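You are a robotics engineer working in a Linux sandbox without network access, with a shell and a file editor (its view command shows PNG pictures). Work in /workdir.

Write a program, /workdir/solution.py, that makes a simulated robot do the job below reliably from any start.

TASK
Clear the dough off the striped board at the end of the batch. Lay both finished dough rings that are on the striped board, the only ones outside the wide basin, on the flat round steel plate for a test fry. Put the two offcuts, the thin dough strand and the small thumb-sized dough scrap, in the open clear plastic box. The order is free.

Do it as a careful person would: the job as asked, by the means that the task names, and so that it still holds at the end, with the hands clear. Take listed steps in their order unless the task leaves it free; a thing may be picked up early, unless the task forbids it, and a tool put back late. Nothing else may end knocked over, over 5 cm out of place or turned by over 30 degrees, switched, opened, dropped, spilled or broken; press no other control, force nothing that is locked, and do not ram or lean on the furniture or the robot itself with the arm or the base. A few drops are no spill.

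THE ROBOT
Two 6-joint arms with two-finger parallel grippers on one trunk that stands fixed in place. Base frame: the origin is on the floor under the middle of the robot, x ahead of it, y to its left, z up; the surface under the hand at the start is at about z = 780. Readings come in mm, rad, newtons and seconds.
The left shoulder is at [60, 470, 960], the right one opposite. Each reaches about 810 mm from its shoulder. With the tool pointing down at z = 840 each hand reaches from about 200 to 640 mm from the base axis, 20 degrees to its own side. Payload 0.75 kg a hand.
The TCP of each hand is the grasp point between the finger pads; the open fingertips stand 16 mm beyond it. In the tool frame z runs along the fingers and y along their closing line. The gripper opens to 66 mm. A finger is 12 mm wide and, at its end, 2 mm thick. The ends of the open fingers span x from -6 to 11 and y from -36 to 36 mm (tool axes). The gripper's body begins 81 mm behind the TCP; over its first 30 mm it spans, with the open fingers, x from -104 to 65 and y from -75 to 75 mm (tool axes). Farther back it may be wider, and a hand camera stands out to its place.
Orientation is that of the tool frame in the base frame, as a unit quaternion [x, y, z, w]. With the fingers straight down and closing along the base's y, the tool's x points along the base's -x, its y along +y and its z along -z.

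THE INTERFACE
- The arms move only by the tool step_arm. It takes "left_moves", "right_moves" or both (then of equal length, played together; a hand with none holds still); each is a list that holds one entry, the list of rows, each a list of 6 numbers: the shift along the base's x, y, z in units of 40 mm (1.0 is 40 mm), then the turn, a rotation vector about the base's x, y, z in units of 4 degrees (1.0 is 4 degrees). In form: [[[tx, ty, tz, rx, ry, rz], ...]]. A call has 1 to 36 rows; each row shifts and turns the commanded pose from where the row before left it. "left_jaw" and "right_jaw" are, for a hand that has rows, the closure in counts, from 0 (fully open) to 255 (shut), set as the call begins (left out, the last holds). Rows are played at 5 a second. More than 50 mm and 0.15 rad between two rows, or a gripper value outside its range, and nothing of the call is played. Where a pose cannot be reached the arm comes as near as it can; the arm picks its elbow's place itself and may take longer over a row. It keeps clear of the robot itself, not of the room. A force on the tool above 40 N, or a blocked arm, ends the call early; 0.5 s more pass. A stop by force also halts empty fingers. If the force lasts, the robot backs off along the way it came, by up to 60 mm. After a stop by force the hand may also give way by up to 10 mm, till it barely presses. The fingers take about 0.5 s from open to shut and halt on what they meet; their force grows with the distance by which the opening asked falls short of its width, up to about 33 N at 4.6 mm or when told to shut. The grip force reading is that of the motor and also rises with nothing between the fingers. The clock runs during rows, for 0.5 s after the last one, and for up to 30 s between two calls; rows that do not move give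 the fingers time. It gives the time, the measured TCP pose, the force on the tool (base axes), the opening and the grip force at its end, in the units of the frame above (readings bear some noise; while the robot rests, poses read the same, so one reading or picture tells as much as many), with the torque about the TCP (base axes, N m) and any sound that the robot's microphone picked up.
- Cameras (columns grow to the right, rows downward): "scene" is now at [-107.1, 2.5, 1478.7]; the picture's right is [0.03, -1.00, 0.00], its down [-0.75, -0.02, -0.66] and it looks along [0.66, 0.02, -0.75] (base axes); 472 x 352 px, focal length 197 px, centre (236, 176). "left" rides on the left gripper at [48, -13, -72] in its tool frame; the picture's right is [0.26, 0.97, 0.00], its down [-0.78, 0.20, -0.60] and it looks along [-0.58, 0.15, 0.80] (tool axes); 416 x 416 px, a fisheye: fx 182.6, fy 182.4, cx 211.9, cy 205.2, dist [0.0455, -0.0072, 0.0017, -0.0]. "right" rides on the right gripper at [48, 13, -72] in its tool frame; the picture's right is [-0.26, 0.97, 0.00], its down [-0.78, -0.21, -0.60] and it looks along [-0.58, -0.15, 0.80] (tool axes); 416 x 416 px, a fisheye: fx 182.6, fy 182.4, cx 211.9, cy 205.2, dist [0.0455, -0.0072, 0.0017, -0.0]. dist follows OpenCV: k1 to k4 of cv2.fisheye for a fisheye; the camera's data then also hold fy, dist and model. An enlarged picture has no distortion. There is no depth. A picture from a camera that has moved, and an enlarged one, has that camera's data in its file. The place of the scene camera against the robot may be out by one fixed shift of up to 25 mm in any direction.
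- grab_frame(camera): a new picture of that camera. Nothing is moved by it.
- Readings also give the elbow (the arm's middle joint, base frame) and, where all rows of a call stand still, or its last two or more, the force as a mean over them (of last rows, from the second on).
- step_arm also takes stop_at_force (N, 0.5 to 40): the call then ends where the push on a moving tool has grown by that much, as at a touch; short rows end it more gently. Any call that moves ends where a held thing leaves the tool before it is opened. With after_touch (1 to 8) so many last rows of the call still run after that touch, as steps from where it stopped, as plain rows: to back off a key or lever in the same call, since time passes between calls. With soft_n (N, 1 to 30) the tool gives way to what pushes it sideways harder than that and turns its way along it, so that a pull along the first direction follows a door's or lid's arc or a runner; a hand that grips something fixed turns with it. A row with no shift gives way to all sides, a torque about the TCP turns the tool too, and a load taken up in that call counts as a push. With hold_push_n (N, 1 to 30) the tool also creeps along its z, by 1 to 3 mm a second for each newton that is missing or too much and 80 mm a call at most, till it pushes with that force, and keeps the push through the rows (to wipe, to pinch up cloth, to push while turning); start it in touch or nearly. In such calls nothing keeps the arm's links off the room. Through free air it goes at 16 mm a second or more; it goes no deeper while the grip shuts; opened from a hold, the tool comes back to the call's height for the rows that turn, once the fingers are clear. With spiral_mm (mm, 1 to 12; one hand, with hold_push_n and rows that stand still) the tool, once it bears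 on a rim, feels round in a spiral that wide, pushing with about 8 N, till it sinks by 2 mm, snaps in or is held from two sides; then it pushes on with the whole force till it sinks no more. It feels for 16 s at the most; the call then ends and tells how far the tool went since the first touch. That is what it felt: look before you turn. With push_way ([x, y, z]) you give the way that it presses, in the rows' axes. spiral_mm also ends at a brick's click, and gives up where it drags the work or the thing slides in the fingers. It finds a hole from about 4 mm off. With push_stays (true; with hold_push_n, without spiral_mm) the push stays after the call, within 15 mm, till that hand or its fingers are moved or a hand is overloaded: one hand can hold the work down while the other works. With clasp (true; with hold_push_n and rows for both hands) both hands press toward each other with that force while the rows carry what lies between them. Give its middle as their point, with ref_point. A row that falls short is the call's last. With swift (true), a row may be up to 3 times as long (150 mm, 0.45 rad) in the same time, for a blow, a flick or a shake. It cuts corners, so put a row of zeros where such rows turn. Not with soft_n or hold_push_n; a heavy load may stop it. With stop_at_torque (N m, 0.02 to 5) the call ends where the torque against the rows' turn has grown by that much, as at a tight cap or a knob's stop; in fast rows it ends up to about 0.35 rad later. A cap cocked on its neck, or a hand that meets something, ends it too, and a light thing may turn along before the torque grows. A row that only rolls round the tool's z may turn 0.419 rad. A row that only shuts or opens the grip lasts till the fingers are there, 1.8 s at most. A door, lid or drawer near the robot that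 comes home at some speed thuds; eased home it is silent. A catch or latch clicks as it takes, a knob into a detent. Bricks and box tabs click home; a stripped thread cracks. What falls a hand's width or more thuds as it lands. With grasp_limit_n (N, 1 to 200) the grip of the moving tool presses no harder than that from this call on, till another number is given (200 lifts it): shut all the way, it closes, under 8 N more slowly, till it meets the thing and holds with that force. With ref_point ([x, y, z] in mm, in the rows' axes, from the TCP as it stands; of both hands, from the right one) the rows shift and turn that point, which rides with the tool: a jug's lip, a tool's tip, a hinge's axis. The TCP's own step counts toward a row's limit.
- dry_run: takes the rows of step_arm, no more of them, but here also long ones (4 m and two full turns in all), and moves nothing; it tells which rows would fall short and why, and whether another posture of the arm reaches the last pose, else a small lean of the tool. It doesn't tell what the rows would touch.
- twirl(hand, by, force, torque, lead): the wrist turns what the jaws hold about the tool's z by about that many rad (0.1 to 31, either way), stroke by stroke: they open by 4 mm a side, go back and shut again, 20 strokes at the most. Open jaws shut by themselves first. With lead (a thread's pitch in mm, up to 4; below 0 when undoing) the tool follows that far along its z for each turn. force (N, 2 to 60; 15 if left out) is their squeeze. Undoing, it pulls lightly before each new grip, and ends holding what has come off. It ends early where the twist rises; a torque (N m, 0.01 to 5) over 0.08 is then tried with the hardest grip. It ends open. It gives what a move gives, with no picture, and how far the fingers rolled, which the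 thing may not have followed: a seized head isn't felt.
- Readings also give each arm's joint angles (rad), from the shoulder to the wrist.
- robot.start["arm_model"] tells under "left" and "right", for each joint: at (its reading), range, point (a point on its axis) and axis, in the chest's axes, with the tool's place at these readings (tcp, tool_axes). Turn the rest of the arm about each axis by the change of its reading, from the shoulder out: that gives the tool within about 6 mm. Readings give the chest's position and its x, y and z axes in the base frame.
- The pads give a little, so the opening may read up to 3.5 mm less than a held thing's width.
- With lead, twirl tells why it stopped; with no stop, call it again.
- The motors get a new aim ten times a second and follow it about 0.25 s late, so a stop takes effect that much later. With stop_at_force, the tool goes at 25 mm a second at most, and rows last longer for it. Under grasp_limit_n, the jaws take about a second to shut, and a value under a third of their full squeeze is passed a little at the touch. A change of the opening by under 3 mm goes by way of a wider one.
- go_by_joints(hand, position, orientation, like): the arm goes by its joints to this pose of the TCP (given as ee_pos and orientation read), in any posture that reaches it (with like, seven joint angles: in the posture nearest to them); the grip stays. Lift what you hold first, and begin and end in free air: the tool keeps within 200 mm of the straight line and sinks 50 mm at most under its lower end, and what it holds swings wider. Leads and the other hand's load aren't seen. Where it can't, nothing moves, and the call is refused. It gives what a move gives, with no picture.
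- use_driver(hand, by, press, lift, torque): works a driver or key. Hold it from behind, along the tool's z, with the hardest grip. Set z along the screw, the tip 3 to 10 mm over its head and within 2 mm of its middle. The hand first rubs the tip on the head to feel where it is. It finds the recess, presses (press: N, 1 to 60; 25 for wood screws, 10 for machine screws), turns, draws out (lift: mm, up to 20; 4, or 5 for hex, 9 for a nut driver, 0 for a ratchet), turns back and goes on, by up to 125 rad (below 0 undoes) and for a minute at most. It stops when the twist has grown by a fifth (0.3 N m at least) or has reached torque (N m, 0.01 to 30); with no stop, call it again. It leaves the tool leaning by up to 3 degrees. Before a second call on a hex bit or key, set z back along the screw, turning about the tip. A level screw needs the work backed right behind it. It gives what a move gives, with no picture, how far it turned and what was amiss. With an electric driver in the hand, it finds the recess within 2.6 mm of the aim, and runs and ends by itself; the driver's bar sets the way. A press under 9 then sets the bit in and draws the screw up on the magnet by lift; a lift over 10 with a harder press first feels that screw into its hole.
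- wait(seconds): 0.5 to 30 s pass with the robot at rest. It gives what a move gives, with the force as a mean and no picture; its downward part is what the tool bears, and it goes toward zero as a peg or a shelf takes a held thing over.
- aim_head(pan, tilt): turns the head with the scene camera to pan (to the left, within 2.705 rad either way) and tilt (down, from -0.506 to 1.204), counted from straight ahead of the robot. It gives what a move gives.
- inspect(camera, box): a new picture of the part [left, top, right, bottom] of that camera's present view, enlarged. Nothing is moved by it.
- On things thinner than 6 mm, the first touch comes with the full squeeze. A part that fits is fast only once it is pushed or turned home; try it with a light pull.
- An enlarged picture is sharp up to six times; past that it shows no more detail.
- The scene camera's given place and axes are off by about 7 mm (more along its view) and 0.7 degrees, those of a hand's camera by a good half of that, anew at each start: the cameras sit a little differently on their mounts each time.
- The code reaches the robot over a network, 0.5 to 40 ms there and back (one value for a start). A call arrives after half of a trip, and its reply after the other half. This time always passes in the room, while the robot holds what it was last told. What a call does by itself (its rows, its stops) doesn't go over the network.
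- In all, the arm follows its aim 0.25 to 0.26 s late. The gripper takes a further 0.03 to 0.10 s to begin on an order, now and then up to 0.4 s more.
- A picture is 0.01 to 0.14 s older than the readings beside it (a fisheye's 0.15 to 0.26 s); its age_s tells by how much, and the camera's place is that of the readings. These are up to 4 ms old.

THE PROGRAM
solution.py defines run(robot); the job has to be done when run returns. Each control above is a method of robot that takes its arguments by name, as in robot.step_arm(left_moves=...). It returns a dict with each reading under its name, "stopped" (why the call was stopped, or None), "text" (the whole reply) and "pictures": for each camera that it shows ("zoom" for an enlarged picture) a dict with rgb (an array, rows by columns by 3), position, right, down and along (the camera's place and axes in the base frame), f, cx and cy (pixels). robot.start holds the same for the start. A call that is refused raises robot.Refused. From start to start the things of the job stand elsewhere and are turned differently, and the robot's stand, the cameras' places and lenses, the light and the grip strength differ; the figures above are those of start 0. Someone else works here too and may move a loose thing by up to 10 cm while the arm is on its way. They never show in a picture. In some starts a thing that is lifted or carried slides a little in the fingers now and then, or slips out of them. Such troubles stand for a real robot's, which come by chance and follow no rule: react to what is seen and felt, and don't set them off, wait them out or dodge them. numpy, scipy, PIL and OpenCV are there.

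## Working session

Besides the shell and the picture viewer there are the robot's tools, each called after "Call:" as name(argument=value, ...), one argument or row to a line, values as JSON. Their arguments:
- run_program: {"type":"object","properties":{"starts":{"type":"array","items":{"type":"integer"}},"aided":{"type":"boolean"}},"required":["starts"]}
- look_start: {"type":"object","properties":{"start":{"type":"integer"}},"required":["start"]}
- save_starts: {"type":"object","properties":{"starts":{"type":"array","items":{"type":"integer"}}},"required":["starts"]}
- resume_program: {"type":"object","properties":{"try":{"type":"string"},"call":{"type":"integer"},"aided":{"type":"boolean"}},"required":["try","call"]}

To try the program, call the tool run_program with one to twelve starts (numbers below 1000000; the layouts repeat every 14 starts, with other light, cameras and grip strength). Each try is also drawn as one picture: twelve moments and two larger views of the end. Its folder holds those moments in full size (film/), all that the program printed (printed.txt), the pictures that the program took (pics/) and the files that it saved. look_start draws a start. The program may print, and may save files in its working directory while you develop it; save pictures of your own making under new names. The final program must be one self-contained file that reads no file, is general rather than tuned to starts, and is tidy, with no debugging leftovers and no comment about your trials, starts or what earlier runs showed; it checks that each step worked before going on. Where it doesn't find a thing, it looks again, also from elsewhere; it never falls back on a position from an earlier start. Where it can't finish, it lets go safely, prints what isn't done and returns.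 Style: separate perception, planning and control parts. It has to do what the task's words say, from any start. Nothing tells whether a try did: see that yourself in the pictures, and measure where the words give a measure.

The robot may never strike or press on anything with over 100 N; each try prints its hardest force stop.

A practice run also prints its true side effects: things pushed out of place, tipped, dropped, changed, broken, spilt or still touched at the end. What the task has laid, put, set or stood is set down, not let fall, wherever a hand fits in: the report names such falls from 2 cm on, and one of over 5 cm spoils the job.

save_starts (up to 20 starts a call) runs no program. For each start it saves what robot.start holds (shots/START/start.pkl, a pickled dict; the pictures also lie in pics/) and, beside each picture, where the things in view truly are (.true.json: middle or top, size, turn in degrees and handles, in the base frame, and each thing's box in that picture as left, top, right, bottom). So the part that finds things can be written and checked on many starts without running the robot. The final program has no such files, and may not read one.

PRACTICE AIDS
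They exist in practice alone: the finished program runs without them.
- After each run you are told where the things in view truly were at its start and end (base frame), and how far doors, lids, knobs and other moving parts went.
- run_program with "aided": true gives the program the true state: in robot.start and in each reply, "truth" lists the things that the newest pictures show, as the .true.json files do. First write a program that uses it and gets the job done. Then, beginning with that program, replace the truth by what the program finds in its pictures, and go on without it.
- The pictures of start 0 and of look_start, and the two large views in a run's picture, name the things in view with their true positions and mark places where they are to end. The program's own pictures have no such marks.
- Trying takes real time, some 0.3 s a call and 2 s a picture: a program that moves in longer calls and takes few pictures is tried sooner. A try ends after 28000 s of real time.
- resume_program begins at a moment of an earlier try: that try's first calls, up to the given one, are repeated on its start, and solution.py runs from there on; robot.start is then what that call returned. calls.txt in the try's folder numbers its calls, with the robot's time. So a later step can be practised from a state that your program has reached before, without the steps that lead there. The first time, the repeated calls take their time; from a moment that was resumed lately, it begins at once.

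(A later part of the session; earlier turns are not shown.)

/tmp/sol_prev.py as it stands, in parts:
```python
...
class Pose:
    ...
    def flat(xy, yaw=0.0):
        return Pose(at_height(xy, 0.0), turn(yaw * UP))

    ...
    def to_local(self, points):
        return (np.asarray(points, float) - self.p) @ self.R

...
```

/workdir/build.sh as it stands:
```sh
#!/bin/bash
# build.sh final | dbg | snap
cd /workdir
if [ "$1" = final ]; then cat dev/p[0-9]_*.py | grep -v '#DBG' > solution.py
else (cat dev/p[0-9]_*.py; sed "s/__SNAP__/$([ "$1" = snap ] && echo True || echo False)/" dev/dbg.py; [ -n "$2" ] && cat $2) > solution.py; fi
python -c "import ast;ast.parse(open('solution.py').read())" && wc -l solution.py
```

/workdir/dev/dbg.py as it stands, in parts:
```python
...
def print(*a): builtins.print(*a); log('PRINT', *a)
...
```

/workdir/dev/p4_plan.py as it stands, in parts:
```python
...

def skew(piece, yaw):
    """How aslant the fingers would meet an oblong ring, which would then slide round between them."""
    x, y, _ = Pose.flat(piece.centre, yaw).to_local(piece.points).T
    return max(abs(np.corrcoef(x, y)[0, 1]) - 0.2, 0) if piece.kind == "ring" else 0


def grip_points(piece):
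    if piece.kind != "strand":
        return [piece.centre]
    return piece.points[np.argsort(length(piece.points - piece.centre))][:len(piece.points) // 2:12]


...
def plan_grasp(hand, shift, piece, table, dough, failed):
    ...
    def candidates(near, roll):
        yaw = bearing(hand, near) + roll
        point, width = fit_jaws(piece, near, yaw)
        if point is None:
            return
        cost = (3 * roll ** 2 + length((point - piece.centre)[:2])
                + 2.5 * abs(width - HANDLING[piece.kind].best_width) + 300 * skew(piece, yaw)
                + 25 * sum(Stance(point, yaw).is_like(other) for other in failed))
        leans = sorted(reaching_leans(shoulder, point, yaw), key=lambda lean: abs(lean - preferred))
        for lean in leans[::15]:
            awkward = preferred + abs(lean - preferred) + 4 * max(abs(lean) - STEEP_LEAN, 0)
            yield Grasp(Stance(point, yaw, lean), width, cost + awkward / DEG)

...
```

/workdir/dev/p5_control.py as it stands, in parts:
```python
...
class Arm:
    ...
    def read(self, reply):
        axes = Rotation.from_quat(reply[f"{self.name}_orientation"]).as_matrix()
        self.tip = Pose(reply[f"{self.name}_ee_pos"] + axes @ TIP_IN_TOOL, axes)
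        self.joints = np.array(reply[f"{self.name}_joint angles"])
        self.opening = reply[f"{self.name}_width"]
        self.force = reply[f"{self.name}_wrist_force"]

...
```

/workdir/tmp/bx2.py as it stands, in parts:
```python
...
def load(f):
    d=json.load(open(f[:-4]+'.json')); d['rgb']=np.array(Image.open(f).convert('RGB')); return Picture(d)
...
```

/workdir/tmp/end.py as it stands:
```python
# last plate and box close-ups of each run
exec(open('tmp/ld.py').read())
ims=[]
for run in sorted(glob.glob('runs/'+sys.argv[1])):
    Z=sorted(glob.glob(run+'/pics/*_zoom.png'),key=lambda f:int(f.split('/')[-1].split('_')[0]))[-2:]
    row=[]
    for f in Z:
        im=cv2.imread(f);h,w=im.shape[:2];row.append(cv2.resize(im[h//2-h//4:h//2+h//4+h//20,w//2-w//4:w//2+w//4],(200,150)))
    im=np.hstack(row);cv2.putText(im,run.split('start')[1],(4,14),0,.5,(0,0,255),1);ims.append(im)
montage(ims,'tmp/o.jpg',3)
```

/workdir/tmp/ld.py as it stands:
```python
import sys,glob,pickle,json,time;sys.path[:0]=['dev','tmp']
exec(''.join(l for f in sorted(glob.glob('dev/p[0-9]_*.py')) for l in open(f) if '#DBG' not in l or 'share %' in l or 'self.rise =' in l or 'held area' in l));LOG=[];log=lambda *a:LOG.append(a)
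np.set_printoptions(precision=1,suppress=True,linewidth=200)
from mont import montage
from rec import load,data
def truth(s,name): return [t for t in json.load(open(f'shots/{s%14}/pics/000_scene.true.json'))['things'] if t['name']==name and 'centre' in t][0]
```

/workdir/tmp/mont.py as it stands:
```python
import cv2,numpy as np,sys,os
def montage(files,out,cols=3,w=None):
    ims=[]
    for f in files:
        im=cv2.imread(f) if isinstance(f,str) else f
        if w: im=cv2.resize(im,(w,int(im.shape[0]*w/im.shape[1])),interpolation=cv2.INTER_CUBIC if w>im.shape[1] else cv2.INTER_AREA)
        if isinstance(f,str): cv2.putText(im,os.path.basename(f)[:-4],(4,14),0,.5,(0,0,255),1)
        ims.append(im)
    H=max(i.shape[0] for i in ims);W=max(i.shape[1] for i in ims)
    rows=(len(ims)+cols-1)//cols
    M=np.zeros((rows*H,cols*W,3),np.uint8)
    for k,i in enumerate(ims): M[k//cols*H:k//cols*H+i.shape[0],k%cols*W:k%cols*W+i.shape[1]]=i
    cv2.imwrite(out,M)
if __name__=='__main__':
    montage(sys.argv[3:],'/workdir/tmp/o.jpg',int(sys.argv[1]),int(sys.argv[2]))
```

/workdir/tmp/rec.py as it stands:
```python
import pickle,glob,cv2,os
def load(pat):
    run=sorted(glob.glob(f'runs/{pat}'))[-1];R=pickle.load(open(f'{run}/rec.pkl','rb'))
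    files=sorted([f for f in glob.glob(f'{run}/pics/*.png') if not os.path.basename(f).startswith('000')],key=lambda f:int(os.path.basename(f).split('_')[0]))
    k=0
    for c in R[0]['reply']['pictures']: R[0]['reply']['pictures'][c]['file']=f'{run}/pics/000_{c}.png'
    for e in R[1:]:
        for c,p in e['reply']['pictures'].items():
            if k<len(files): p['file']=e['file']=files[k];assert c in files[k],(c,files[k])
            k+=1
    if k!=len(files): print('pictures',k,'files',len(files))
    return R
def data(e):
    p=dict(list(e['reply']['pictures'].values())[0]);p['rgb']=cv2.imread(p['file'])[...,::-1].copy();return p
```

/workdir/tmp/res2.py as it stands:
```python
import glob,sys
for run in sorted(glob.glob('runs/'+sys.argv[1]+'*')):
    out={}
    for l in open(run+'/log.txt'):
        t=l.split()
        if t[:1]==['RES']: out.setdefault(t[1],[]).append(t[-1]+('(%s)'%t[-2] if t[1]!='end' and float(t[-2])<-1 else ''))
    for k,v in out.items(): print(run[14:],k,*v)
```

View /workdir/tmp/o.jpg

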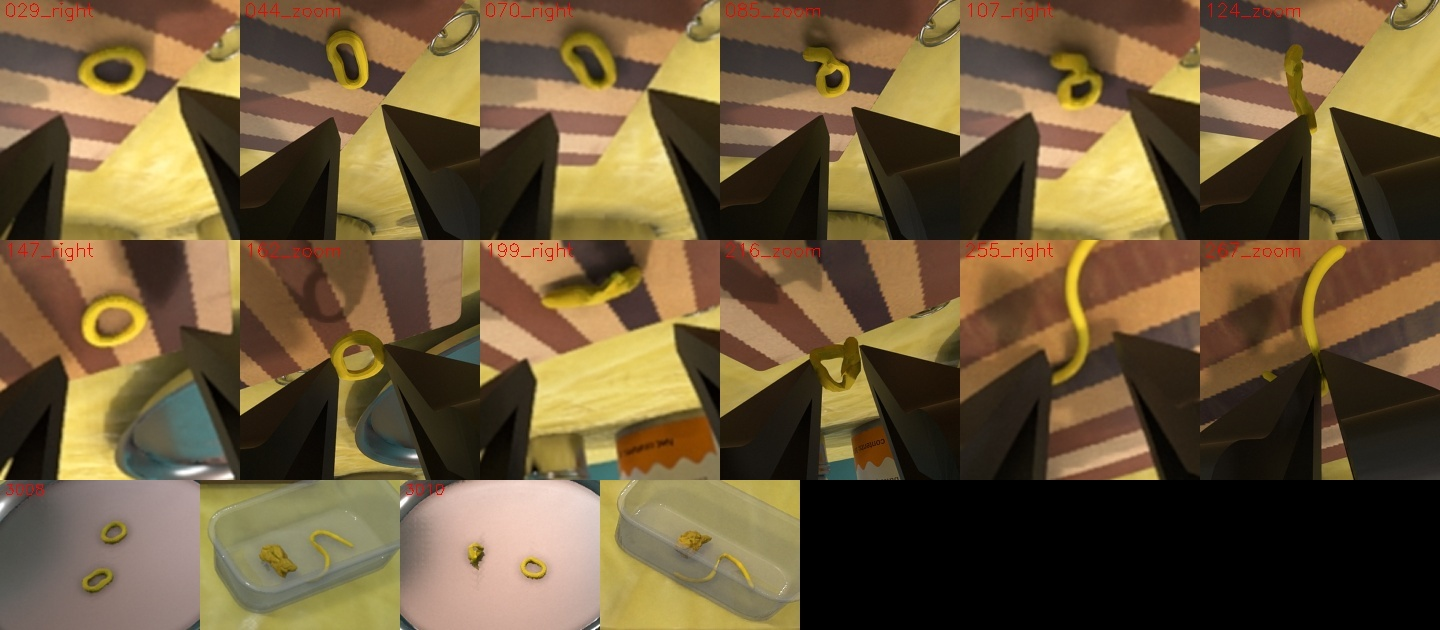

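```bash
cd /workdir && cat tmp/gs.py; python tmp/gs.py ring '0[4-8]*' 2>/dev/null | grep -v '^074\|^073\|^075' > tmp/all.txt; wc -l tmp/all.txt; grep -c FAIL tmp/all.txt; grep -A1 FAIL tmp/all.txt | cut -c1-125 | sed 's/_start/ /; s/ ring//' | grep -v '^--'; cat tmp/jaw.py | head -50
```

```text
import glob,sys,re,numpy as np
num=lambda s:[float(x) for x in re.findall(r'-?\d+\.?\d*',s)]
for pat in sys.argv[2:]:
  for run in sorted(glob.glob('runs/'+pat)):
    try: L=open(run+'/log.txt').read()
    except: continue
    for part in L.split('===== ')[1:]:
        ls=part.split('\n');kind=ls[0].split()[0]
        if kind not in sys.argv[1]: continue
        lean=float(re.search(r'lean (-?\d+)',ls[0]).group(1))
        ag=[l for l in ls if l.startswith('at grasp')]
        if not ag: continue
        a=num(ag[0]);i=ls.index(ag[0]);J=[]
        for l in ls[i:]:
            if l.startswith('  jaws'): J.append(num(l))
            if l.startswith('held'): break
        held=[num(l)[0] for l in ls[i:] if l.startswith('held')][:2]
        if not J: continue
        touch=796+a[2]+5.1*abs(np.sin(np.radians(lean)))
        print(run[5:],kind,'lean %2d w %.1f off %.1f %.1f'%(lean,a[3],a[0],a[1]),'rise %.1f'%(J[-1][5]-touch),'cmd',J[0][1],[j[2] for j in J],held,'FAIL' if 'Setback' in part else '','STUCK'*part.count('STUCK'))
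112 tmp/all.txt
10
041 453 lean  7 w 25.5 off 1.9 -0.2 rise 0.2 cmd 20.4 [20.2] [12.5, 0.0] FAIL 
041 453 lean  9 w 25.2 off -1.5 0.1 rise 0.5 cmd 20.2 [20.4] [151.75, 135.25]  
041 497 lean 42 w 15.7 off 0.7 1.9 rise 0.7 cmd 12.6 [12.3] [0.0, 0.0] FAIL 
041 497 lean 43 w 14.1 off -0.6 -0.1 rise -0.1 cmd 11.3 [11.5] [0.0, 0.0] FAIL 
041 497 lean 42 w 17.3 off 2.3 1.6 rise 0.3 cmd 13.9 [14.7] [0.0, 0.0] FAIL 
041 6 lean 16 w 22.4 off 1.8 0.8 rise 1.6 cmd 17.9 [18.2] [154.25, 138.25]  
043 218 lean 17 w 22.0 off -1.7 -1.9 rise -0.3 cmd 17.6 [17.7] [10.0, 0.0] FAIL 
043 218 lean 23 w 25.7 off 3.1 0.9 rise 0.3 cmd 20.6 [21.2] [0.0, 0.0] FAIL 
043 218 lean 19 w 23.5 off 0.6 0.1 rise -0.1 cmd 18.8 [18.6] [129.25, 114.5]  
051 1003 lean 11 w 22.1 off 0.8 1.5 rise 0.6 cmd 17.6 [17.3] [0.0] FAIL 
051 1003 lean 20 w 21.9 off 0.8 -1.0 rise 0.4 cmd 17.5 [17.4] [126.0, 107.25]  
052 11 lean 19 w 24.0 off 3.2 -0.2 rise 0.2 cmd 19.2 [9.0, 19.0] [0.0] FAIL 
052 11 lean 30 w 24.7 off -2.6 0.5 rise 2.0 cmd 19.8 [20.0] [0.0] FAIL 
052 11 lean 21 w 17.7 off 1.9 -0.7 rise -0.0 cmd 14.2 [14.6] [128.75, 116.0]  
052 2 lean 25 w 23.5 off 0.0 0.7 rise 0.2 cmd 18.8 [16.8, 18.9] [0.0] FAIL 
052 2 lean 29 w 21.4 off 1.4 2.6 rise -0.2 cmd 17.1 [17.2] [123.25, 111.75]  
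import sys,glob,pickle
for run in sorted(glob.glob('runs/'+sys.argv[1])):
    R=pickle.load(open(run+'/rec.pkl','rb'))
    for part in open(run+'/log.txt').read().split('===== ')[1:]:
        kind,h=part.split()[:2]
        if kind not in sys.argv[2:]: continue
        ids=[int(l.split()[1]) for l in part.split('\n') if l.startswith('  pic')]
        hs=[i for i in ids if R[i]['tag']=='hold']
        if not hs: continue
        j=[i for i in range(hs[0]) if h+'_jaw' in R[i]['kw']][-1]
        print(run[5:],kind,j,'cmd %.1f'%(66*(1-R[j]['kw'][h+'_jaw']/255)),[(e['reply'][h+'_width'],e['reply'][h+'_finger_force'])+(('S',) if e['reply']['stopped'] else ()) for e in R[j-1:j+6] if e['name']=='step_arm'],'FAIL' if 'not in the' in part else '')
```

```bash
cd /workdir && cat > tmp/tr.py <<'E'
exec(open('tmp/ld.py').read())
R=load(sys.argv[1]);h=sys.argv[2]
for i in range(int(sys.argv[3]),int(sys.argv[4])):
    e=R[i];r=e['reply']
    if e['name']!='step_arm': continue
    kw=e.get('args') or e.get('kw')
    print(i,round(r['time_s'],2),np.array(r[h+'_ee_pos']),np.array(r[h+'_wrist_force']),np.array(r[h+'_wrist_torque']).round(2).tolist(),r[h+'_width'],r[h+'_finger_force'],kw.get(h+'_jaw'),r['stopped'])
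E
python tmp/tr.py 080_start3010 right 26 41; python tmp/tr.py 080_start3010 right 66 77
```

```text
27 34.9 [564.  -46.1 820.8] [-18.4 -15.5   2.4] [-0.16, 0.35, -0.02] 39.1 0.0 None None
28 35.7 [564.3 -45.8 817.1] [-6.4 -6.3  3.9] [-0.15, 0.36, -0.02] 39.1 0.0 None None
29 36.4 [563.1 -46.3 811.7] [-12.9 -10.5   3.5] [0.2, -0.11, -0.02] 39.1 0.1 None None
30 37.1 [563.4 -46.1 811.7] [-2.8 -1.5  6.2] [-0.14, 0.26, 0.01] 39.1 0.1 None None
31 37.9 [563.5 -46.1 811.7] [ 1.4 -0.2  6.9] [-0.18, 0.32, 0.0] 39.1 0.1 None None
32 38.6 [563.5 -46.  811.7] [-14.5 -12.3   3.4] [0.21, -0.28, 0.0] 39.1 0.0 None None
33 39.4 [562.7 -46.6 811.7] [-14.4 -12.    1.3] [0.29, -0.35, -0.03] 39.1 0.2 None None
34 40.7 [562.5 -46.4 811.7] [-3.8 -3.6  1.5] [0.28, -0.11, 0.01] 26.0 0.7 153 None
35 42.0 [562.1 -46.2 811.7] [-5.8 -4.9  1.7] [0.15, -0.35, 0.02] 22.1 0.4 168 None
36 43.4 [561.7 -46.2 811.8] [1.9 2.4 3.1] [-0.25, 0.24, 0.02] 18.5 0.1 182 None
37 44.7 [564.4 -44.8 840.6] [11.1  8.8 -7. ] [0.18, -0.08, 0.01] 18.5 0.0 None None
39 46.3 [563.7 -49.9 823.8] [2.8 3.3 5.3] [-0.28, 0.23, 0.0] 18.5 0.0 None None
40 47.9 [563.2 -50.5 821. ] [-9.  -7.3  3.4] [-0.01, 0.12, 0.04] 36.5 0.0 114 None
66 76.8 [562.7 -48.9 811.4] [4.4 3.6 7.9] [-0.22, 0.32, -0.04] 32.5 0.2 None None
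67 77.6 [562.8 -48.9 811.3] [5.9 6.  5.8] [0.07, 0.01, -0.04] 32.5 0.1 None None
68 78.3 [562.7 -49.  811.3] [1.3 2.3 2.9] [0.3, -0.36, 0.05] 32.5 0.1 None None
69 79.9 [562.3 -49.4 811.2] [19.  18.1  3.6] [-0.17, 0.22, -0.05] 18.9 0.7 183 None
70 81.2 [562.4 -49.5 811.3] [19.5 17.7  3.2] [-0.19, 0.18, -0.02] 15.3 1.3 198 None
71 82.9 [562.5 -50.4 811.3] [9.2 9.1 1.3] [-0.02, -0.04, 0.01] 10.9 0.2 212 None
72 84.5 [563.4 -48.9 838.2] [ 0.5  0.6 -8. ] [0.24, -0.22, 0.02] 11.1 0.1 None None
74 86.1 [560.4 -48.3 823.3] [ 0.2 -0.4  4.8] [-0.17, 0.31, -0.04] 11.1 0.1 None None
75 87.6 [560.1 -48.4 821.9] [-9.4 -9.3  3.5] [0.11, -0.15, 0.03] 29.0 0.1 143 None
76 89.4 [562.7 -46.8 848. ] [ 0.1  0.1 -8.9] [0.14, -0.32, 0.07] 29.0 0.0 None None
```

```bash
cd /workdir && cat tmp/fake2.py; python tmp/gs.py ring '07[345]*' | cut -c1-135 | sed 's/_start/ /; s/ ring//'; python tmp/gs.py ring '05[3-9]*' '06*' '07[0126789]*' 2>&1 | grep -A1 FAIL | cut -c1-135 | sed 's/_start/ /; s/ ring//' | grep -v '^--'; python tmp/end.py '074*'
```

```text
real_grip=Hand.grip
DONE=[]
def grip(self,kind,opening):
    if kind=='ring' and all(length(p-self.tip.p)>35 for p in DONE):
        DONE.append(self.tip.p); log('FAKE collapse')
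        self.set_jaws(opening-5.5); self.set_jaws(opening)
    else: real_grip(self,kind,opening)
Hand.grip=grip
real_transfer=Job.transfer
def transfer(self,piece):
    if piece.kind!='ring': self.given_up+=['strand','scrap']; return
    real_transfer(self,piece)
Job.transfer=transfer
074 1008 lean 26 w 23.1 off -0.2 -1.9 rise -0.0 cmd 13.7 [14.4, 19.0] [0.0] FAIL 
074 1008 lean 26 w 16.9 off 0.4 -0.2 rise 0.2 cmd 19.6 [19.9, 16.3, 12.2] [13.0, 0.0] FAIL 
074 1008 lean 22 w 22.8 off 0.1 -1.2 rise -0.1 cmd 13.4 [13.4, 18.5] [57.75, 55.0]  
074 2001 lean 30 w 22.4 off 0.4 -1.6 rise 0.5 cmd 13.1 [13.3, 18.2] [0.0] FAIL 
074 2001 lean 33 w 15.8 off 1.0 -0.3 rise 0.3 cmd 18.9 [19.5, 15.0, 11.3] [113.0, 97.5]  
074 2001 lean 19 w 24.7 off -0.2 -0.5 rise -0.3 cmd 15.0 [15.0, 20.0] [0.0] FAIL 
074 2001 lean 23 w 20.1 off 1.9 -1.8 rise 0.1 cmd 22.0 [22.3, 18.3, 14.4] [144.0, 128.75]  
074 2013 lean 31 w 22.0 off 0.5 1.1 rise 0.1 cmd 12.8 [12.6, 18.6] [0.0] FAIL 
074 2013 lean 37 w 24.4 off -0.9 0.7 rise 0.2 cmd 25.0 [25.1, 21.1, 17.3] [0.25] FAIL 
074 2013 lean 33 w 15.6 off -0.4 -2.5 rise 0.1 cmd 17.2 [17.3, 13.1, 9.8] [125.75, 56.25]  
074 2013 lean 21 w 23.8 off 1.8 -0.7 rise -0.1 cmd 14.3 [13.9, 19.8] [0.0] FAIL 
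074 2013 lean 30 w 28.6 off -1.2 -1.2 rise -0.1 cmd 28.0 [27.8, 23.8, 20.2] [115.25, 97.25]  
074 2018 lean 25 w 22.4 off 0.0 -0.0 rise -0.1 cmd 13.1 [13.1, 18.2] [0.0] FAIL 
074 2018 lean 28 w 16.1 off -0.0 -3.2 rise 0.0 cmd 19.1 [19.4, 15.1, 11.2] [83.5, 78.5]  
074 2018 lean 23 w 23.3 off 0.9 0.5 rise 0.2 cmd 13.8 [13.9, 19.1] [0.0] FAIL 
074 2018 lean 23 w 26.2 off 2.0 0.0 rise -0.2 cmd 26.3 [26.6, 22.7, 18.0] [0.0] FAIL 
074 2018 lean 23 w 28.6 off -0.0 -0.4 rise 0.2 cmd 25.1 [24.7, 20.9, 18.0] [144.25, 123.25]  
074 3004 lean 14 w 22.2 off -1.4 1.3 rise 0.1 cmd 12.9 [13.0, 18.1] [0.0] FAIL 
074 3004 lean 12 w 27.7 off 0.3 -0.2 rise 0.6 cmd 27.4 [27.0, 22.7, 19.3] [139.75, 128.5]  
074 3004 lean  1 w 22.8 off -1.9 1.5 rise -0.2 cmd 13.4 [13.4, 18.3] [46.0, 0.0] FAIL 
074 3004 lean  0 w 26.5 off -0.5 -0.2 rise 0.2 cmd 26.5 [26.6, 22.5, 18.6] [184.5, 160.5]  
```

```bash
cd /workdir && cat tmp/cyc2.py | head -70; for r in runs/06[5-9]* runs/07[0-8]*; do echo $r $(wc -l < $r/calls.txt) $(head -c 300 $r/printed.txt | tr '\n' ' ' | cut -c1-200); done
```

```text
def plain(hand, w):
    hand.arm.play([STILL], w); return hand.arm.opening
VAR = {'B': (-1.6, 1.8, 5.2), 'D': (-0.8, 5.2), 'S': (-4, 0.8, 2.0, 3.2, 4.4)}
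def trial(robot):
    job = Job(robot); job.survey(); hand = job.hands[0]; board = job.table.board
    piece = min([p for p in find_dough(job.map_table()[0], job.table) if p.kind == 'ring'], key=lambda p: p.centre[0])
    hand.move(upright('left', piece.centre).at(TRAVEL_Z - 25), opening=44); hand.locate(hand.look(), board)
    def see():
        pic = hand.look(); hand.locate(pic, board)
        return replace(min(find_dough(pic, job.table), key=lambda p: length(p.centre - piece.centre)), kind='ring')
    for k in range(30):
        v = 'BDS'[k % 3]
        yaw = bearing('left', piece.centre) + (-40 if k % 2 == 0 else 50) * DEG
        st = Stance(at_height(piece.centre, BOARD_Z), yaw, 2 * DEG)
        hand.move(st.pose(22), step=12.0, opening=44); piece = see()
        point, width = fit_jaws(piece, piece.centre, yaw); st = replace(st, point=point)
        if width < 18 or skew(piece, yaw) > 0.15: log('RES end', k, width); break
        hand.touch_down(st); hand.lift_off(0.0)
        J = [plain(hand, width - d) - (width - d) for d in VAR[v]]; c = width - VAR[v][-1]
        hand.arm.play([STILL] * 2); hand.set_jaws(44); hand.move(st.pose(22), step=8.0); piece = see()
        log('RES', v, k, '%.1f %.1f %.1f' % (width, min(J), fit_jaws(piece, piece.centre, yaw)[1] - c))
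    hand.rise_to(TRAVEL_Z)
real_run = trial
runs/065_start3000 86 {'left_width': 20.7, 'left_finger_force': 0.1, 'left_ee_pos': [434.2, 61.5, 815.1], 'left_wrist_force': [-0.4, -0.5, 2.0], 'stopped': None}
runs/066_start3000 85 {'left_width': 24.4, 'left_finger_force': 0.4, 'left_ee_pos': [434.4, 61.6, 815.1], 'left_wrist_force': [-0.4, -0.5, 2.0], 'stopped': None}
runs/067_start3006 85 {'left_width': 20.2, 'left_finger_force': 0.0, 'left_ee_pos': [431.7, 60.9, 816.9], 'left_wrist_force': [-2.0, 1.6, 3.2], 'stopped': None}
runs/068_start1007 226
runs/068_start1008 436 Setback: the ring is not in the fingers Setback: the ring is not in the fingers Setback: the ring is not in the fingers Setback: the ring is not in the fingers Setback: the ring is not in the fingers
runs/068_start3006 258 Laying down a ring that stands on its edge. Freeing dough that clings to the left hand. Freeing dough that clings to the left hand.
runs/069_start1008 44 47.7 19.0 [562.3, -53.0, 811.8] 19.0 0.0 49.2 15.2 [562.2, -51.4, 811.2] 15.4 0.1 50.6 11.4 [562.7, -52.7, 811.8] 11.8 0.3
runs/070_start1008 49 42.9 20.8 [562.4, -52.5, 811.7] 20.6 0.1 44.4 18.8 [562.1, -52.3, 811.9] 18.7 0.1 46.8 25 [562.6, -52.7, 811.9] 24.7 0.0 48.1 17.5 [562.0, -52.8, 811.5] 17.8 0.2 50.1 28 [562.0, -53.2, 812.0] 27.8
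runs/071_start1008 37
runs/072_start1008 1324
runs/073_start1008 426 clear 22.8 23.0 811.8 814.6 -0.2 clear 22.8 23.0 811.7 812.8 0.8 clear 22.8 23.0 811.6 813.6 -0.7 clear 22.8 22.8 812.0 813.9 -0.3 touch 22.8 23.5 811.3 811.8 6.1 touch 22.6 23.8 811.3 811.6 6.9 touch
runs/074_start1008 360 Setback: the ring is not in the fingers Setback: the ring is not in the fingers Laying down a ring that stands on its edge. Laying down a ring that stands on its edge. Setback: the fingers met somethi
runs/074_start2001 221 Setback: the ring is not in the fingers Laying down a ring that stands on its edge. Laying down a ring that stands on its edge. Setback: the ring is not in the fingers Laying down a ring that stands o
runs/074_start2013 245 Setback: the ring is not in the fingers Setback: the ring is not in the fingers Laying down a ring that stands on its edge. Laying down a ring that stands on its edge. Setback: the ring is not in the
runs/074_start2018 260 Setback: the ring is not in the fingers Laying down a ring that stands on its edge. Laying down a ring that stands on its edge. Setback: the ring is not in the fingers Setback: the ring is not in the
runs/074_start3004 176 Setback: the ring is not in the fingers Setback: the ring is not in the fingers Not done: a dough strand is not seen at the box. Not done: a dough scrap is not seen at the box.
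runs/075_start1008 286 plain1 16.6 18.7 1.3 0.2; plain1 18.7 18.7 1.3 0.2; plain1 18.7 19.0 1.3 0.1; plain1 18.7 19.0 1.3 0.2; big 19.0 19.0 1.0 0.1; big 19.0 19.0 1.0 0.1; big 19.0 19.0 1.0 0.1; big 19.0 19.0 1.2 0.2; prog
runs/076_start3000 189
runs/076_start3002 217
runs/076_start3006 131
runs/077_start3000 211 air 831.9 0.8 0.4 0.4 0.3 0.4 0.4 0.3 0.4 0.4 0.3 near 815.0 5.4 0.1 0.0 -0.1 -0.3 -0.4 -0.5 0.4 -0.4 -0.5 touch 815.2 1.2 0.4 0.4 0.3 0.4 0.4 0.3 0.4 0.4 0.3 press 815.5 0.6 0.4 0.4 0.6 0.4 0.4 0.3 0
runs/078_start3000 215 air 1 834.3 0.7 -2.0/0.2/0.2 -2.0/0.2/0.2 -0.9/-0.9/-0.9 -0.9/-0.9/-0.9 0.2/0.2/0.2 air 2 833.5 -1.2 -2.0/0.2/0.2 0.2/0.2/0.2 -0.9/-0.9/-0.9 0.2/0.2/0.2 0.2/0.2/0.2 air 4 837.7 -1.9 1.4/1.0/-0.1 -1.2/
```

```bash
cd /workdir; for r in 073 075; do echo "== $r"; sed -n '/^def trial/,$p' runs/${r}_*/solution.py | cut -c1-210; cat runs/${r}_*/printed.txt | cut -c1-700; done; echo == 072; sed -n '/^def trial/,$p' runs/072_*/solution.py | cut -c1-210;  python tmp/res2.py 072; python tmp/res2.py 076
```

```text
== 073
clear 22.8 23.0 811.8 814.6 -0.2
clear 22.8 23.0 811.7 812.8 0.8
clear 22.8 23.0 811.6 813.6 -0.7
clear 22.8 22.8 812.0 813.9 -0.3
touch 22.8 23.5 811.3 811.8 6.1
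touch 22.6 23.8 811.3 811.6 6.9
touch 22.8 23.8 811.3 811.8 6.8
touch 22.8 23.8 811.2 811.7 4.7
press 22.8 23.5 811.3 811.6 10.6
press 22.6 23.5 811.3 811.7 9.2
press 22.6 23.5 811.1 811.5 8.1
press 22.6 23.5 811.3 811.6 8.1
== 075
plain1 16.6 18.7 1.3 0.2; plain1 18.7 18.7 1.3 0.2; plain1 18.7 19.0 1.3 0.1; plain1 18.7 19.0 1.3 0.2; big 19.0 19.0 1.0 0.1; big 19.0 19.0 1.0 0.1; big 19.0 19.0 1.0 0.1; big 19.0 19.0 1.2 0.2; prog 19.0 19.2 1.8 0.1; prog 19.0 19.2 1.6 0.2; prog 19.0 19.0 1.7 0.1; prog 19.0 19.2 1.6 0.1; 
== 072
3000 B -2.7 0.1 1.7 -4.7(-7.7)
3000 D 0.2 2.7 1.6 -1.2
3000 S -5.3 0.5 0.9
3000 end 17.10916423241845
3002 B 1.2 0.3 0.6 -0.3 -6.4(-1.8)
3002 D 1.3 1.5 1.8 -2.0
3002 S 1.4 0.8 1.9(-1.1) -0.5(-1.8)
3002 end 25.669133791538798
3004 B 1.5 0.6 1.1 2.0 0.9(-2.0)
3004 D 1.8 1.5 2.4 1.2(-1.8) 0.7
3004 S 0.3 -0.3 1.5 0.4
3006 B 2.0 0.3 -0.7
3006 D -3.8 2.2
3006 S 2.1 -3.4
3006 end 16.963126131782623Traceback (most recent call last):
  File "/workdir/tmp/res2.py", line 4, in <module>
    for l in open(run+'/log.txt'):
             ~~~~^^^^^^^^^^^^^^^^
FileNotFoundError: [Errno 2] No such file or directory: 'runs/072_start1008/log.txt'
```

```bash
cd /workdir && for r in runs/0[4-8]*; do n=${r##*start}; k=$(grep -c -E 'ring (is not in|was not picked)' $r/printed.txt); c=$(wc -l < $r/calls.txt); case $r in runs/07[0-8]*|runs/069*|runs/06[567]*) continue;; esac; [ $c -gt 150 ] && echo "$((n%14)) ${r:5:3}:$k"; done | sort -n | awk '{a[$1]=a[$1]" "$2} END{for(i=0;i<14;i++) print i, a[i]}'
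```

```text
0  052:0 053:0 058:0 060:0 062:0 068:6 079:0 080:3
1  041:0 048:0 053:0 060:0 061:0 079:0
2  052:1 053:0 060:0 062:0 079:0
3  041:0 042:0 043:0 053:0 060:0 079:0
4  041:0 043:0 048:0 049:0 051:0 053:0 056:0 057:0 058:0 058:0 060:0 063:1 064:0
5  040:0 041:0 041:1 043:0 048:0 048:0 053:0 062:0 063:0
6  041:0 041:0 043:0 051:0 058:0 062:0 063:0
7  041:3 043:0 048:0 051:0 058:0 061:0 062:0 063:0
8  041:0 043:0 043:2 046:0 048:0 048:0 050:0 051:0 058:0 061:0 061:0 062:0 063:1 064:0
9  051:1 062:0 063:0
10  051:0 063:1 064:0 068:0
11  041:0 043:0 052:2 053:0 054:0 058:0 058:0 062:0 079:0
12  053:0 060:0 079:0 080:0
13  053:0 060:8 062:0 062:0 068:0 079:0
```

```bash
cd /workdir && python - <<'E'
def sub(f,a,b):
    s=open(f).read(); assert s.count(a)==1,(f,a,s.count(a)); open(f,'w').write(s.replace(a,b))
def cut(f,a,b,new):
    s=open(f).read(); i=s.index(a); j=s.index(b,i); open(f,'w').write(s[:i]+new+s[j:])
f='dev/p4_plan.py'
cut(f,'def skew(','def grip_points','''def misfit(piece, yaw, width):
    """The cost of a poor grip on a ring that has become oblong. Met aslant, it slides round between
    the fingers; across its narrow way, it is squeezed shut; end to end, it gets round again."""
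    if piece.kind != "ring":
        return 0
    x, y, _ = Pose.flat(piece.centre, yaw).to_local(piece.points).T
    return 300 * max(abs(np.corrcoef(x, y)[0, 1]) - 0.2, 0) + 14 * np.clip(20.5 - width, 0, 4)


''')
sub(f,'300 * skew(piece, yaw)','misfit(piece, yaw, width)')
E
grep -n "skew(" dev/p*.py dev/dbg.py; ./build.sh dbg tmp/fake2.py
```

```text
1636 solution.py
```

Call:
run_program(
  starts=[1008,2001,2018,3009],
  aided=true,
)

```text
start 1008: the program ran to its end; ended at 270 s after 245 calls; force stops 0; side effects: none; picture: runs/081_start1008/film.png
truly, at the start (base frame, mm): steel plate top [400.0, 120.0, 784.0], turned -90.0 degrees; dough strand middle [541.0, -190.0, 798.0]; food box middle [318.0, -309.0, 810.0], turned 50.0 degrees; dough scrap middle [498.0, -271.0, 804.0]; steel plate middle [400.0, 120.0, 792.0], turned -90.0 degrees; striped board middle [540.0, -157.0, 788.0], turned -90.0 degrees; pail lid middle [601.0, 369.0, 1048.0], turned -90.0 degrees; white pail middle [601.0, 369.0, 916.0], turned -90.0 degrees
truly, at the end (base frame, mm): dough ring middle [377.0, 105.0, 786.0]; steel plate top [399.0, 119.0, 784.0], turned -90.0 degrees; dough ring middle [419.0, 73.0, 786.0]; dough strand middle [537.0, -189.0, 798.0]; food box middle [318.0, -309.0, 810.0], turned 50.0 degrees; dough scrap middle [495.0, -271.0, 804.0]; pail handle middle [536.0, 452.0, 982.0], turned to -0.0 degrees (shut 0.0, open 200.0); pail lid middle [601.0, 369.0, 1048.0], turned -90.0 degrees; bottle cap middle [340.0, 650.0, 1028.0], turned -90.0 degrees; white pail middle [601.0, 369.0, 916.0], turned -90.0 degrees; green water bottle middle [340.0, 650.0, 907.0], turned -90.0 degrees; steel plate middle [399.0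, 119.0, 792.0], turned -90.0 degrees
truly, parts that move: pail handle turns from 0 (shut) to 200 (open) degrees: -0 at the start, -0 to -0 on the way, -0 at the end; hanging ring turns from -1 (shut) to 100 (open) degrees: -0.4 at the start, -0.4 to -0.4 on the way, -0.4 at the end
Setback: the ring was not picked up
Setback: the ring was not picked up
Setback: the ring was not picked up
Laying down a ring that stands on its edge.
Laying down a ring that stands on its edge.
Not done: a dough strand is not seen at the box.
Not done: a dough scrap is not seen at the box.

start 2001: the program ran to its end; ended at 337 s after 302 calls; force stops 0; side effects: none; picture: runs/081_start2001/film.png
truly, at the start (base frame, mm): steel plate top [400.0, 170.0, 784.0], turned -90.0 degrees; dough strand middle [541.0, -140.0, 798.0]; food box middle [319.0, -135.0, 810.0], turned -143.0 degrees; dough scrap middle [498.0, -221.0, 804.0]; steel plate middle [400.0, 170.0, 792.0], turned -90.0 degrees; striped board middle [540.0, -107.0, 788.0], turned -90.0 degrees; pail lid middle [600.0, 420.0, 1048.0], turned -90.0 degrees; pail handle middle [536.0, 502.0, 982.0], turned to -0.0 degrees (shut 0.0, open 200.0); white pail middle [600.0, 420.0, 916.0], turned -90.0 degrees
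truly, at the end (base frame, mm): steel plate top [400.0, 169.0, 784.0], turned -90.0 degrees; dough ring middle [340.0, 161.0, 786.0]; dough strand middle [539.0, -138.0, 798.0]; food box middle [319.0, -135.0, 810.0], turned -143.0 degrees; dough scrap middle [497.0, -220.0, 804.0]; pail lid middle [600.0, 420.0, 1048.0], turned -90.0 degrees; steel plate middle [400.0, 169.0, 792.0], turned -90.0 degrees; bottle cap middle [340.0, 700.0, 1028.0], turned -90.0 degrees; white pail middle [600.0, 420.0, 916.0], turned -90.0 degrees; lid middle [400.0, -570.0, 798.0], turned -90.0 degrees
truly, parts that move: pail handle turns from 0 (shut) to 200 (open) degrees: -0 at the start, -0 to -0 on the way, -0 at the end; hanging ring turns from -1 (shut) to 100 (open) degrees: -0.4 at the start, -0.4 to -0.4 on the way, -0.4 at the end
Setback: the ring was not picked up
Setback: the ring was not picked up
Setback: the ring was not picked up
Setback: the ring was not picked up
Setback: the ring was not picked up
Not done: a dough strand is not seen at the box.
Not done: a dough scrap is not seen at the box.

start 2018: the program ran to its end; ended at 293 s after 250 calls; force stops 0; side effects: none; picture: runs/081_start2018/film.png
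truly, at the start (base frame, mm): steel plate top [400.0, 120.0, 784.0], turned -90.0 degrees; dough strand middle [541.0, -190.0, 798.0]; food box middle [327.0, -130.0, 810.0], turned -96.0 degrees; dough scrap middle [498.0, -271.0, 804.0]; steel plate middle [400.0, 120.0, 792.0], turned -90.0 degrees; striped board middle [540.0, -157.0, 788.0], turned -90.0 degrees; pail lid middle [600.0, 370.0, 1048.0], turned -90.0 degrees; pail handle middle [536.0, 452.0, 982.0], turned to -0.0 degrees (shut 0.0, open 200.0)
truly, at the end (base frame, mm): dough ring middle [384.0, 92.0, 786.0]; steel plate top [399.0, 119.0, 784.0], turned -90.0 degrees; dough strand middle [541.0, -189.0, 798.0]; food box middle [327.0, -130.0, 810.0], turned -96.0 degrees; dough scrap middle [498.0, -271.0, 804.0]; pail handle middle [536.0, 452.0, 982.0], turned to -0.0 degrees (shut 0.0, open 200.0); pail lid middle [600.0, 370.0, 1048.0], turned -90.0 degrees; bottle cap middle [340.0, 650.0, 1028.0], turned -90.0 degrees; white pail middle [600.0, 370.0, 916.0], turned -90.0 degrees; green water bottle middle [340.0, 650.0, 907.0], turned -90.0 degrees; steel plate middle [399.0, 119.0, 792.0], turned -90.0 degrees
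truly, parts that move: pail handle turns from 0 (shut) to 200 (open) degrees: -0 at the start, -0 to -0 on the way, -0 at the end; hanging ring turns from -1 (shut) to 100 (open) degrees: -0.4 at the start, -0.4 to -0.4 on the way, -0.4 at the end
Setback: the ring was not picked up
Setback: the ring was not picked up
Setback: the ring was not picked up
Not done: a dough strand is not seen at the box.
Not done: a dough scrap is not seen at the box.

start 3009: the program ran to its end; ended at 335 s after 299 calls; force stops 0; side effects: none; picture: runs/081_start3009/film.png
truly, at the start (base frame, mm): steel plate top [400.0, 170.0, 784.0], turned -90.0 degrees; dough ring middle [480.0, 10.0, 798.0]; dough strand middle [541.0, -140.0, 798.0]; food box middle [319.0, -135.0, 810.0], turned -143.0 degrees; dough scrap middle [498.0, -221.0, 804.0]; steel plate middle [400.0, 170.0, 792.0], turned -90.0 degrees; pail lid middle [600.0, 420.0, 1048.0], turned -90.0 degrees; white pail middle [600.0, 420.0, 916.0], turned -90.0 degrees; pail handle middle [536.0, 502.0, 982.0], turned to -0.0 degrees (shut 0.0, open 200.0); striped board middle [540.0, -107.0, 788.0], turned -90.0 degrees; small steel dish middle [774.0, 300.0, 869.0], turned -90.0 degrees; small steel tin lid middle [773.0, 305.0, 846.0], turned -90.0 degrees; small steel tin middle [773.0, 305.0, 815.0], turned -90.0 degrees
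truly, at the end (base frame, mm): steel plate top [401.0, 170.0, 784.0], turned -90.0 degrees; dough ring middle [368.0, 122.0, 786.0]; dough strand middle [541.0, -141.0, 798.0]; food box middle [319.0, -135.0, 810.0], turned -143.0 degrees; dough scrap middle [498.0, -222.0, 804.0]; pail handle middle [536.0, 502.0, 982.0], turned to -0.0 degrees (shut 0.0, open 200.0); pail lid middle [600.0, 420.0, 1048.0], turned -90.0 degrees; steel plate middle [401.0, 170.0, 792.0], turned -90.0 degrees; white pail middle [600.0, 420.0, 916.0], turned -90.0 degrees; lid middle [400.0, -570.0, 798.0], turned -90.0 degrees; green water bottle middle [340.0, 700.0, 907.0], turned -90.0 degrees
truly, parts that move: pail handle turns from 0 (shut) to 200 (open) degrees: -0 at the start, -0 to -0 on the way, -0 at the end; hanging ring turns from -1 (shut) to 100 (open) degrees: -0.4 at the start, -0.4 to -0.4 on the way, -0.4 at the end
Setback: the ring was not picked up
Setback: the ring was not picked up
Setback: the ring was not picked up
Setback: the ring was not picked up
Setback: the ring was not picked up
Not done: a dough strand is not seen at the box.
Not done: a dough scrap is not seen at the box.
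```

```bash
cd /workdir && python tmp/gs.py ring '081*' | cut -c1-135 | sed 's/081_start//; s/ ring//'; cat > tmp/v6.py <<'E'
exec(open('tmp/ld.py').read())
hand=lambda f:'zoom' in f and json.load(open(f[:-3]+'json'))['position'][2]<1100
rows=[];S=112
for run in sorted(glob.glob('runs/'+sys.argv[1])):
    F=sorted(glob.glob(run+'/pics/*.png'),key=lambda f:int(f.split('/')[-1].split('_')[0]));ims=[]
    for k,f in enumerate(F[:-1]):
        if 'scene' in f and hand(F[k+1]) and 'zoom' not in F[k-1] and 'scene' not in F[k-1]:
            for g in (F[k-1],F[k+1]):
                im=cv2.imread(g)
                if 'zoom' not in g: im=im[105:255,140:290]
                im=cv2.resize(im,(300,300),interpolation=cv2.INTER_CUBIC)[0:200,50:250]
                ims.append(cv2.resize(im,(S,S),interpolation=cv2.INTER_AREA))
    ims=(ims+[np.zeros((S,S,3),np.uint8)]*14)[:14]; rows.append(np.hstack(ims))
import os; os.system("python tmp/end.py '%s'"%sys.argv[1]); b=cv2.imread('tmp/o.jpg')
rows.append(np.pad(b,((0,0),(0,14*S-b.shape[1]),(0,0))))
cv2.imwrite('tmp/o.jpg',np.vstack(rows))
E
python tmp/v6.py '081*'
```

```text
1008 lean 26 w 23.1 off -0.2 -0.0 rise 0.2 cmd 13.7 [13.9, 18.7] [0.0] FAIL 
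1008 lean 42 w 23.0 off -0.2 -1.3 rise 0.4 cmd 24.0 [24.5, 20.4, 16.6] [0.0] FAIL 
1008 lean 28 w 19.9 off -0.3 0.8 rise 0.1 cmd 19.8 [20.4, 17.0, 12.2] [158.25, 149.0]  
1008 lean 22 w 22.9 off 0.7 -0.0 rise 0.1 cmd 13.5 [13.4, 18.5] [0.0] FAIL 
1008 lean 22 w 26.7 off 0.3 0.4 rise 0.4 cmd 26.7 [26.9, 23.0, 19.0] [138.5, 136.25]  
2001 lean 30 w 22.3 off 0.3 -0.6 rise 0.0 cmd 13.0 [12.3, 18.3] [0.0] FAIL 
2001 lean 41 w 27.0 off -1.1 -0.3 rise -0.3 cmd 26.8 [27.2, 23.2, 19.2] [0.0] FAIL 
2001 lean 37 w 27.0 off -0.2 -1.6 rise -0.3 cmd 24.1 [24.2, 20.3, 16.4] [0.25] FAIL 
2001 lean 37 w 27.4 off 0.9 -0.3 rise 0.0 cmd 22.0 [22.4, 18.6, 14.7] [0.0] FAIL 
2001 lean 37 w 30.7 off 2.1 1.8 rise 0.0 cmd 21.5 [21.6, 17.2, 18.8, 14.6] [117.25, 119.75]  
2001 lean 18 w 24.1 off 0.2 0.0 rise -0.3 cmd 14.5 [17.4, 14.3, 20.3] [0.0] FAIL 
2001 lean 34 w 25.5 off 0.7 -0.0 rise -0.8 cmd 25.8 [25.8, 22.0, 18.1] [124.0, 123.75]  
2018 lean 25 w 22.6 off 0.1 0.7 rise 0.4 cmd 13.3 [13.1, 19.1] [0.0] FAIL 
2018 lean 41 w 22.9 off 0.2 0.1 rise 0.1 cmd 23.9 [24.1, 20.3, 16.4] [0.0] FAIL 
2018 lean 32 w 20.8 off 0.9 1.0 rise 0.4 cmd 20.4 [20.2, 16.2, 18.0, 12.8] [144.0, 152.5]  
2018 lean 23 w 24.4 off -1.2 -0.7 rise 0.2 cmd 14.7 [15.1, 20.2] [0.0] FAIL 
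2018 lean 23 w 25.9 off 2.5 0.6 rise 0.1 cmd 26.1 [26.3, 22.3, 18.9] [80.5, 80.75]  
3009 lean 25 w 21.3 off 0.2 -0.6 rise 0.4 cmd 12.2 [11.9, 18.0] [0.0] FAIL 
3009 lean 37 w 24.1 off -0.3 0.7 rise 0.0 cmd 24.8 [24.4, 20.9, 17.1] [0.5] FAIL 
3009 lean 37 w 23.2 off 0.3 1.2 rise -0.1 cmd 21.8 [21.8, 17.7, 14.8] [0.0] FAIL 
3009 lean 37 w 23.9 off -2.6 -1.5 rise -0.1 cmd 20.2 [20.6, 16.8, 12.8] [0.5] FAIL 
3009 lean 32 w 15.6 off 0.4 -0.6 rise -0.3 cmd 14.7 [14.8, 11.0, 6.1] [175.5, 174.75]  
3009 lean 20 w 23.9 off -0.8 -0.1 rise -0.0 cmd 14.4 [14.2, 20.3] [0.0] FAIL 
3009 lean 34 w 26.6 off -1.3 -1.7 rise 0.4 cmd 26.6 [26.7, 22.9, 18.8] [129.5, 130.75]  
```

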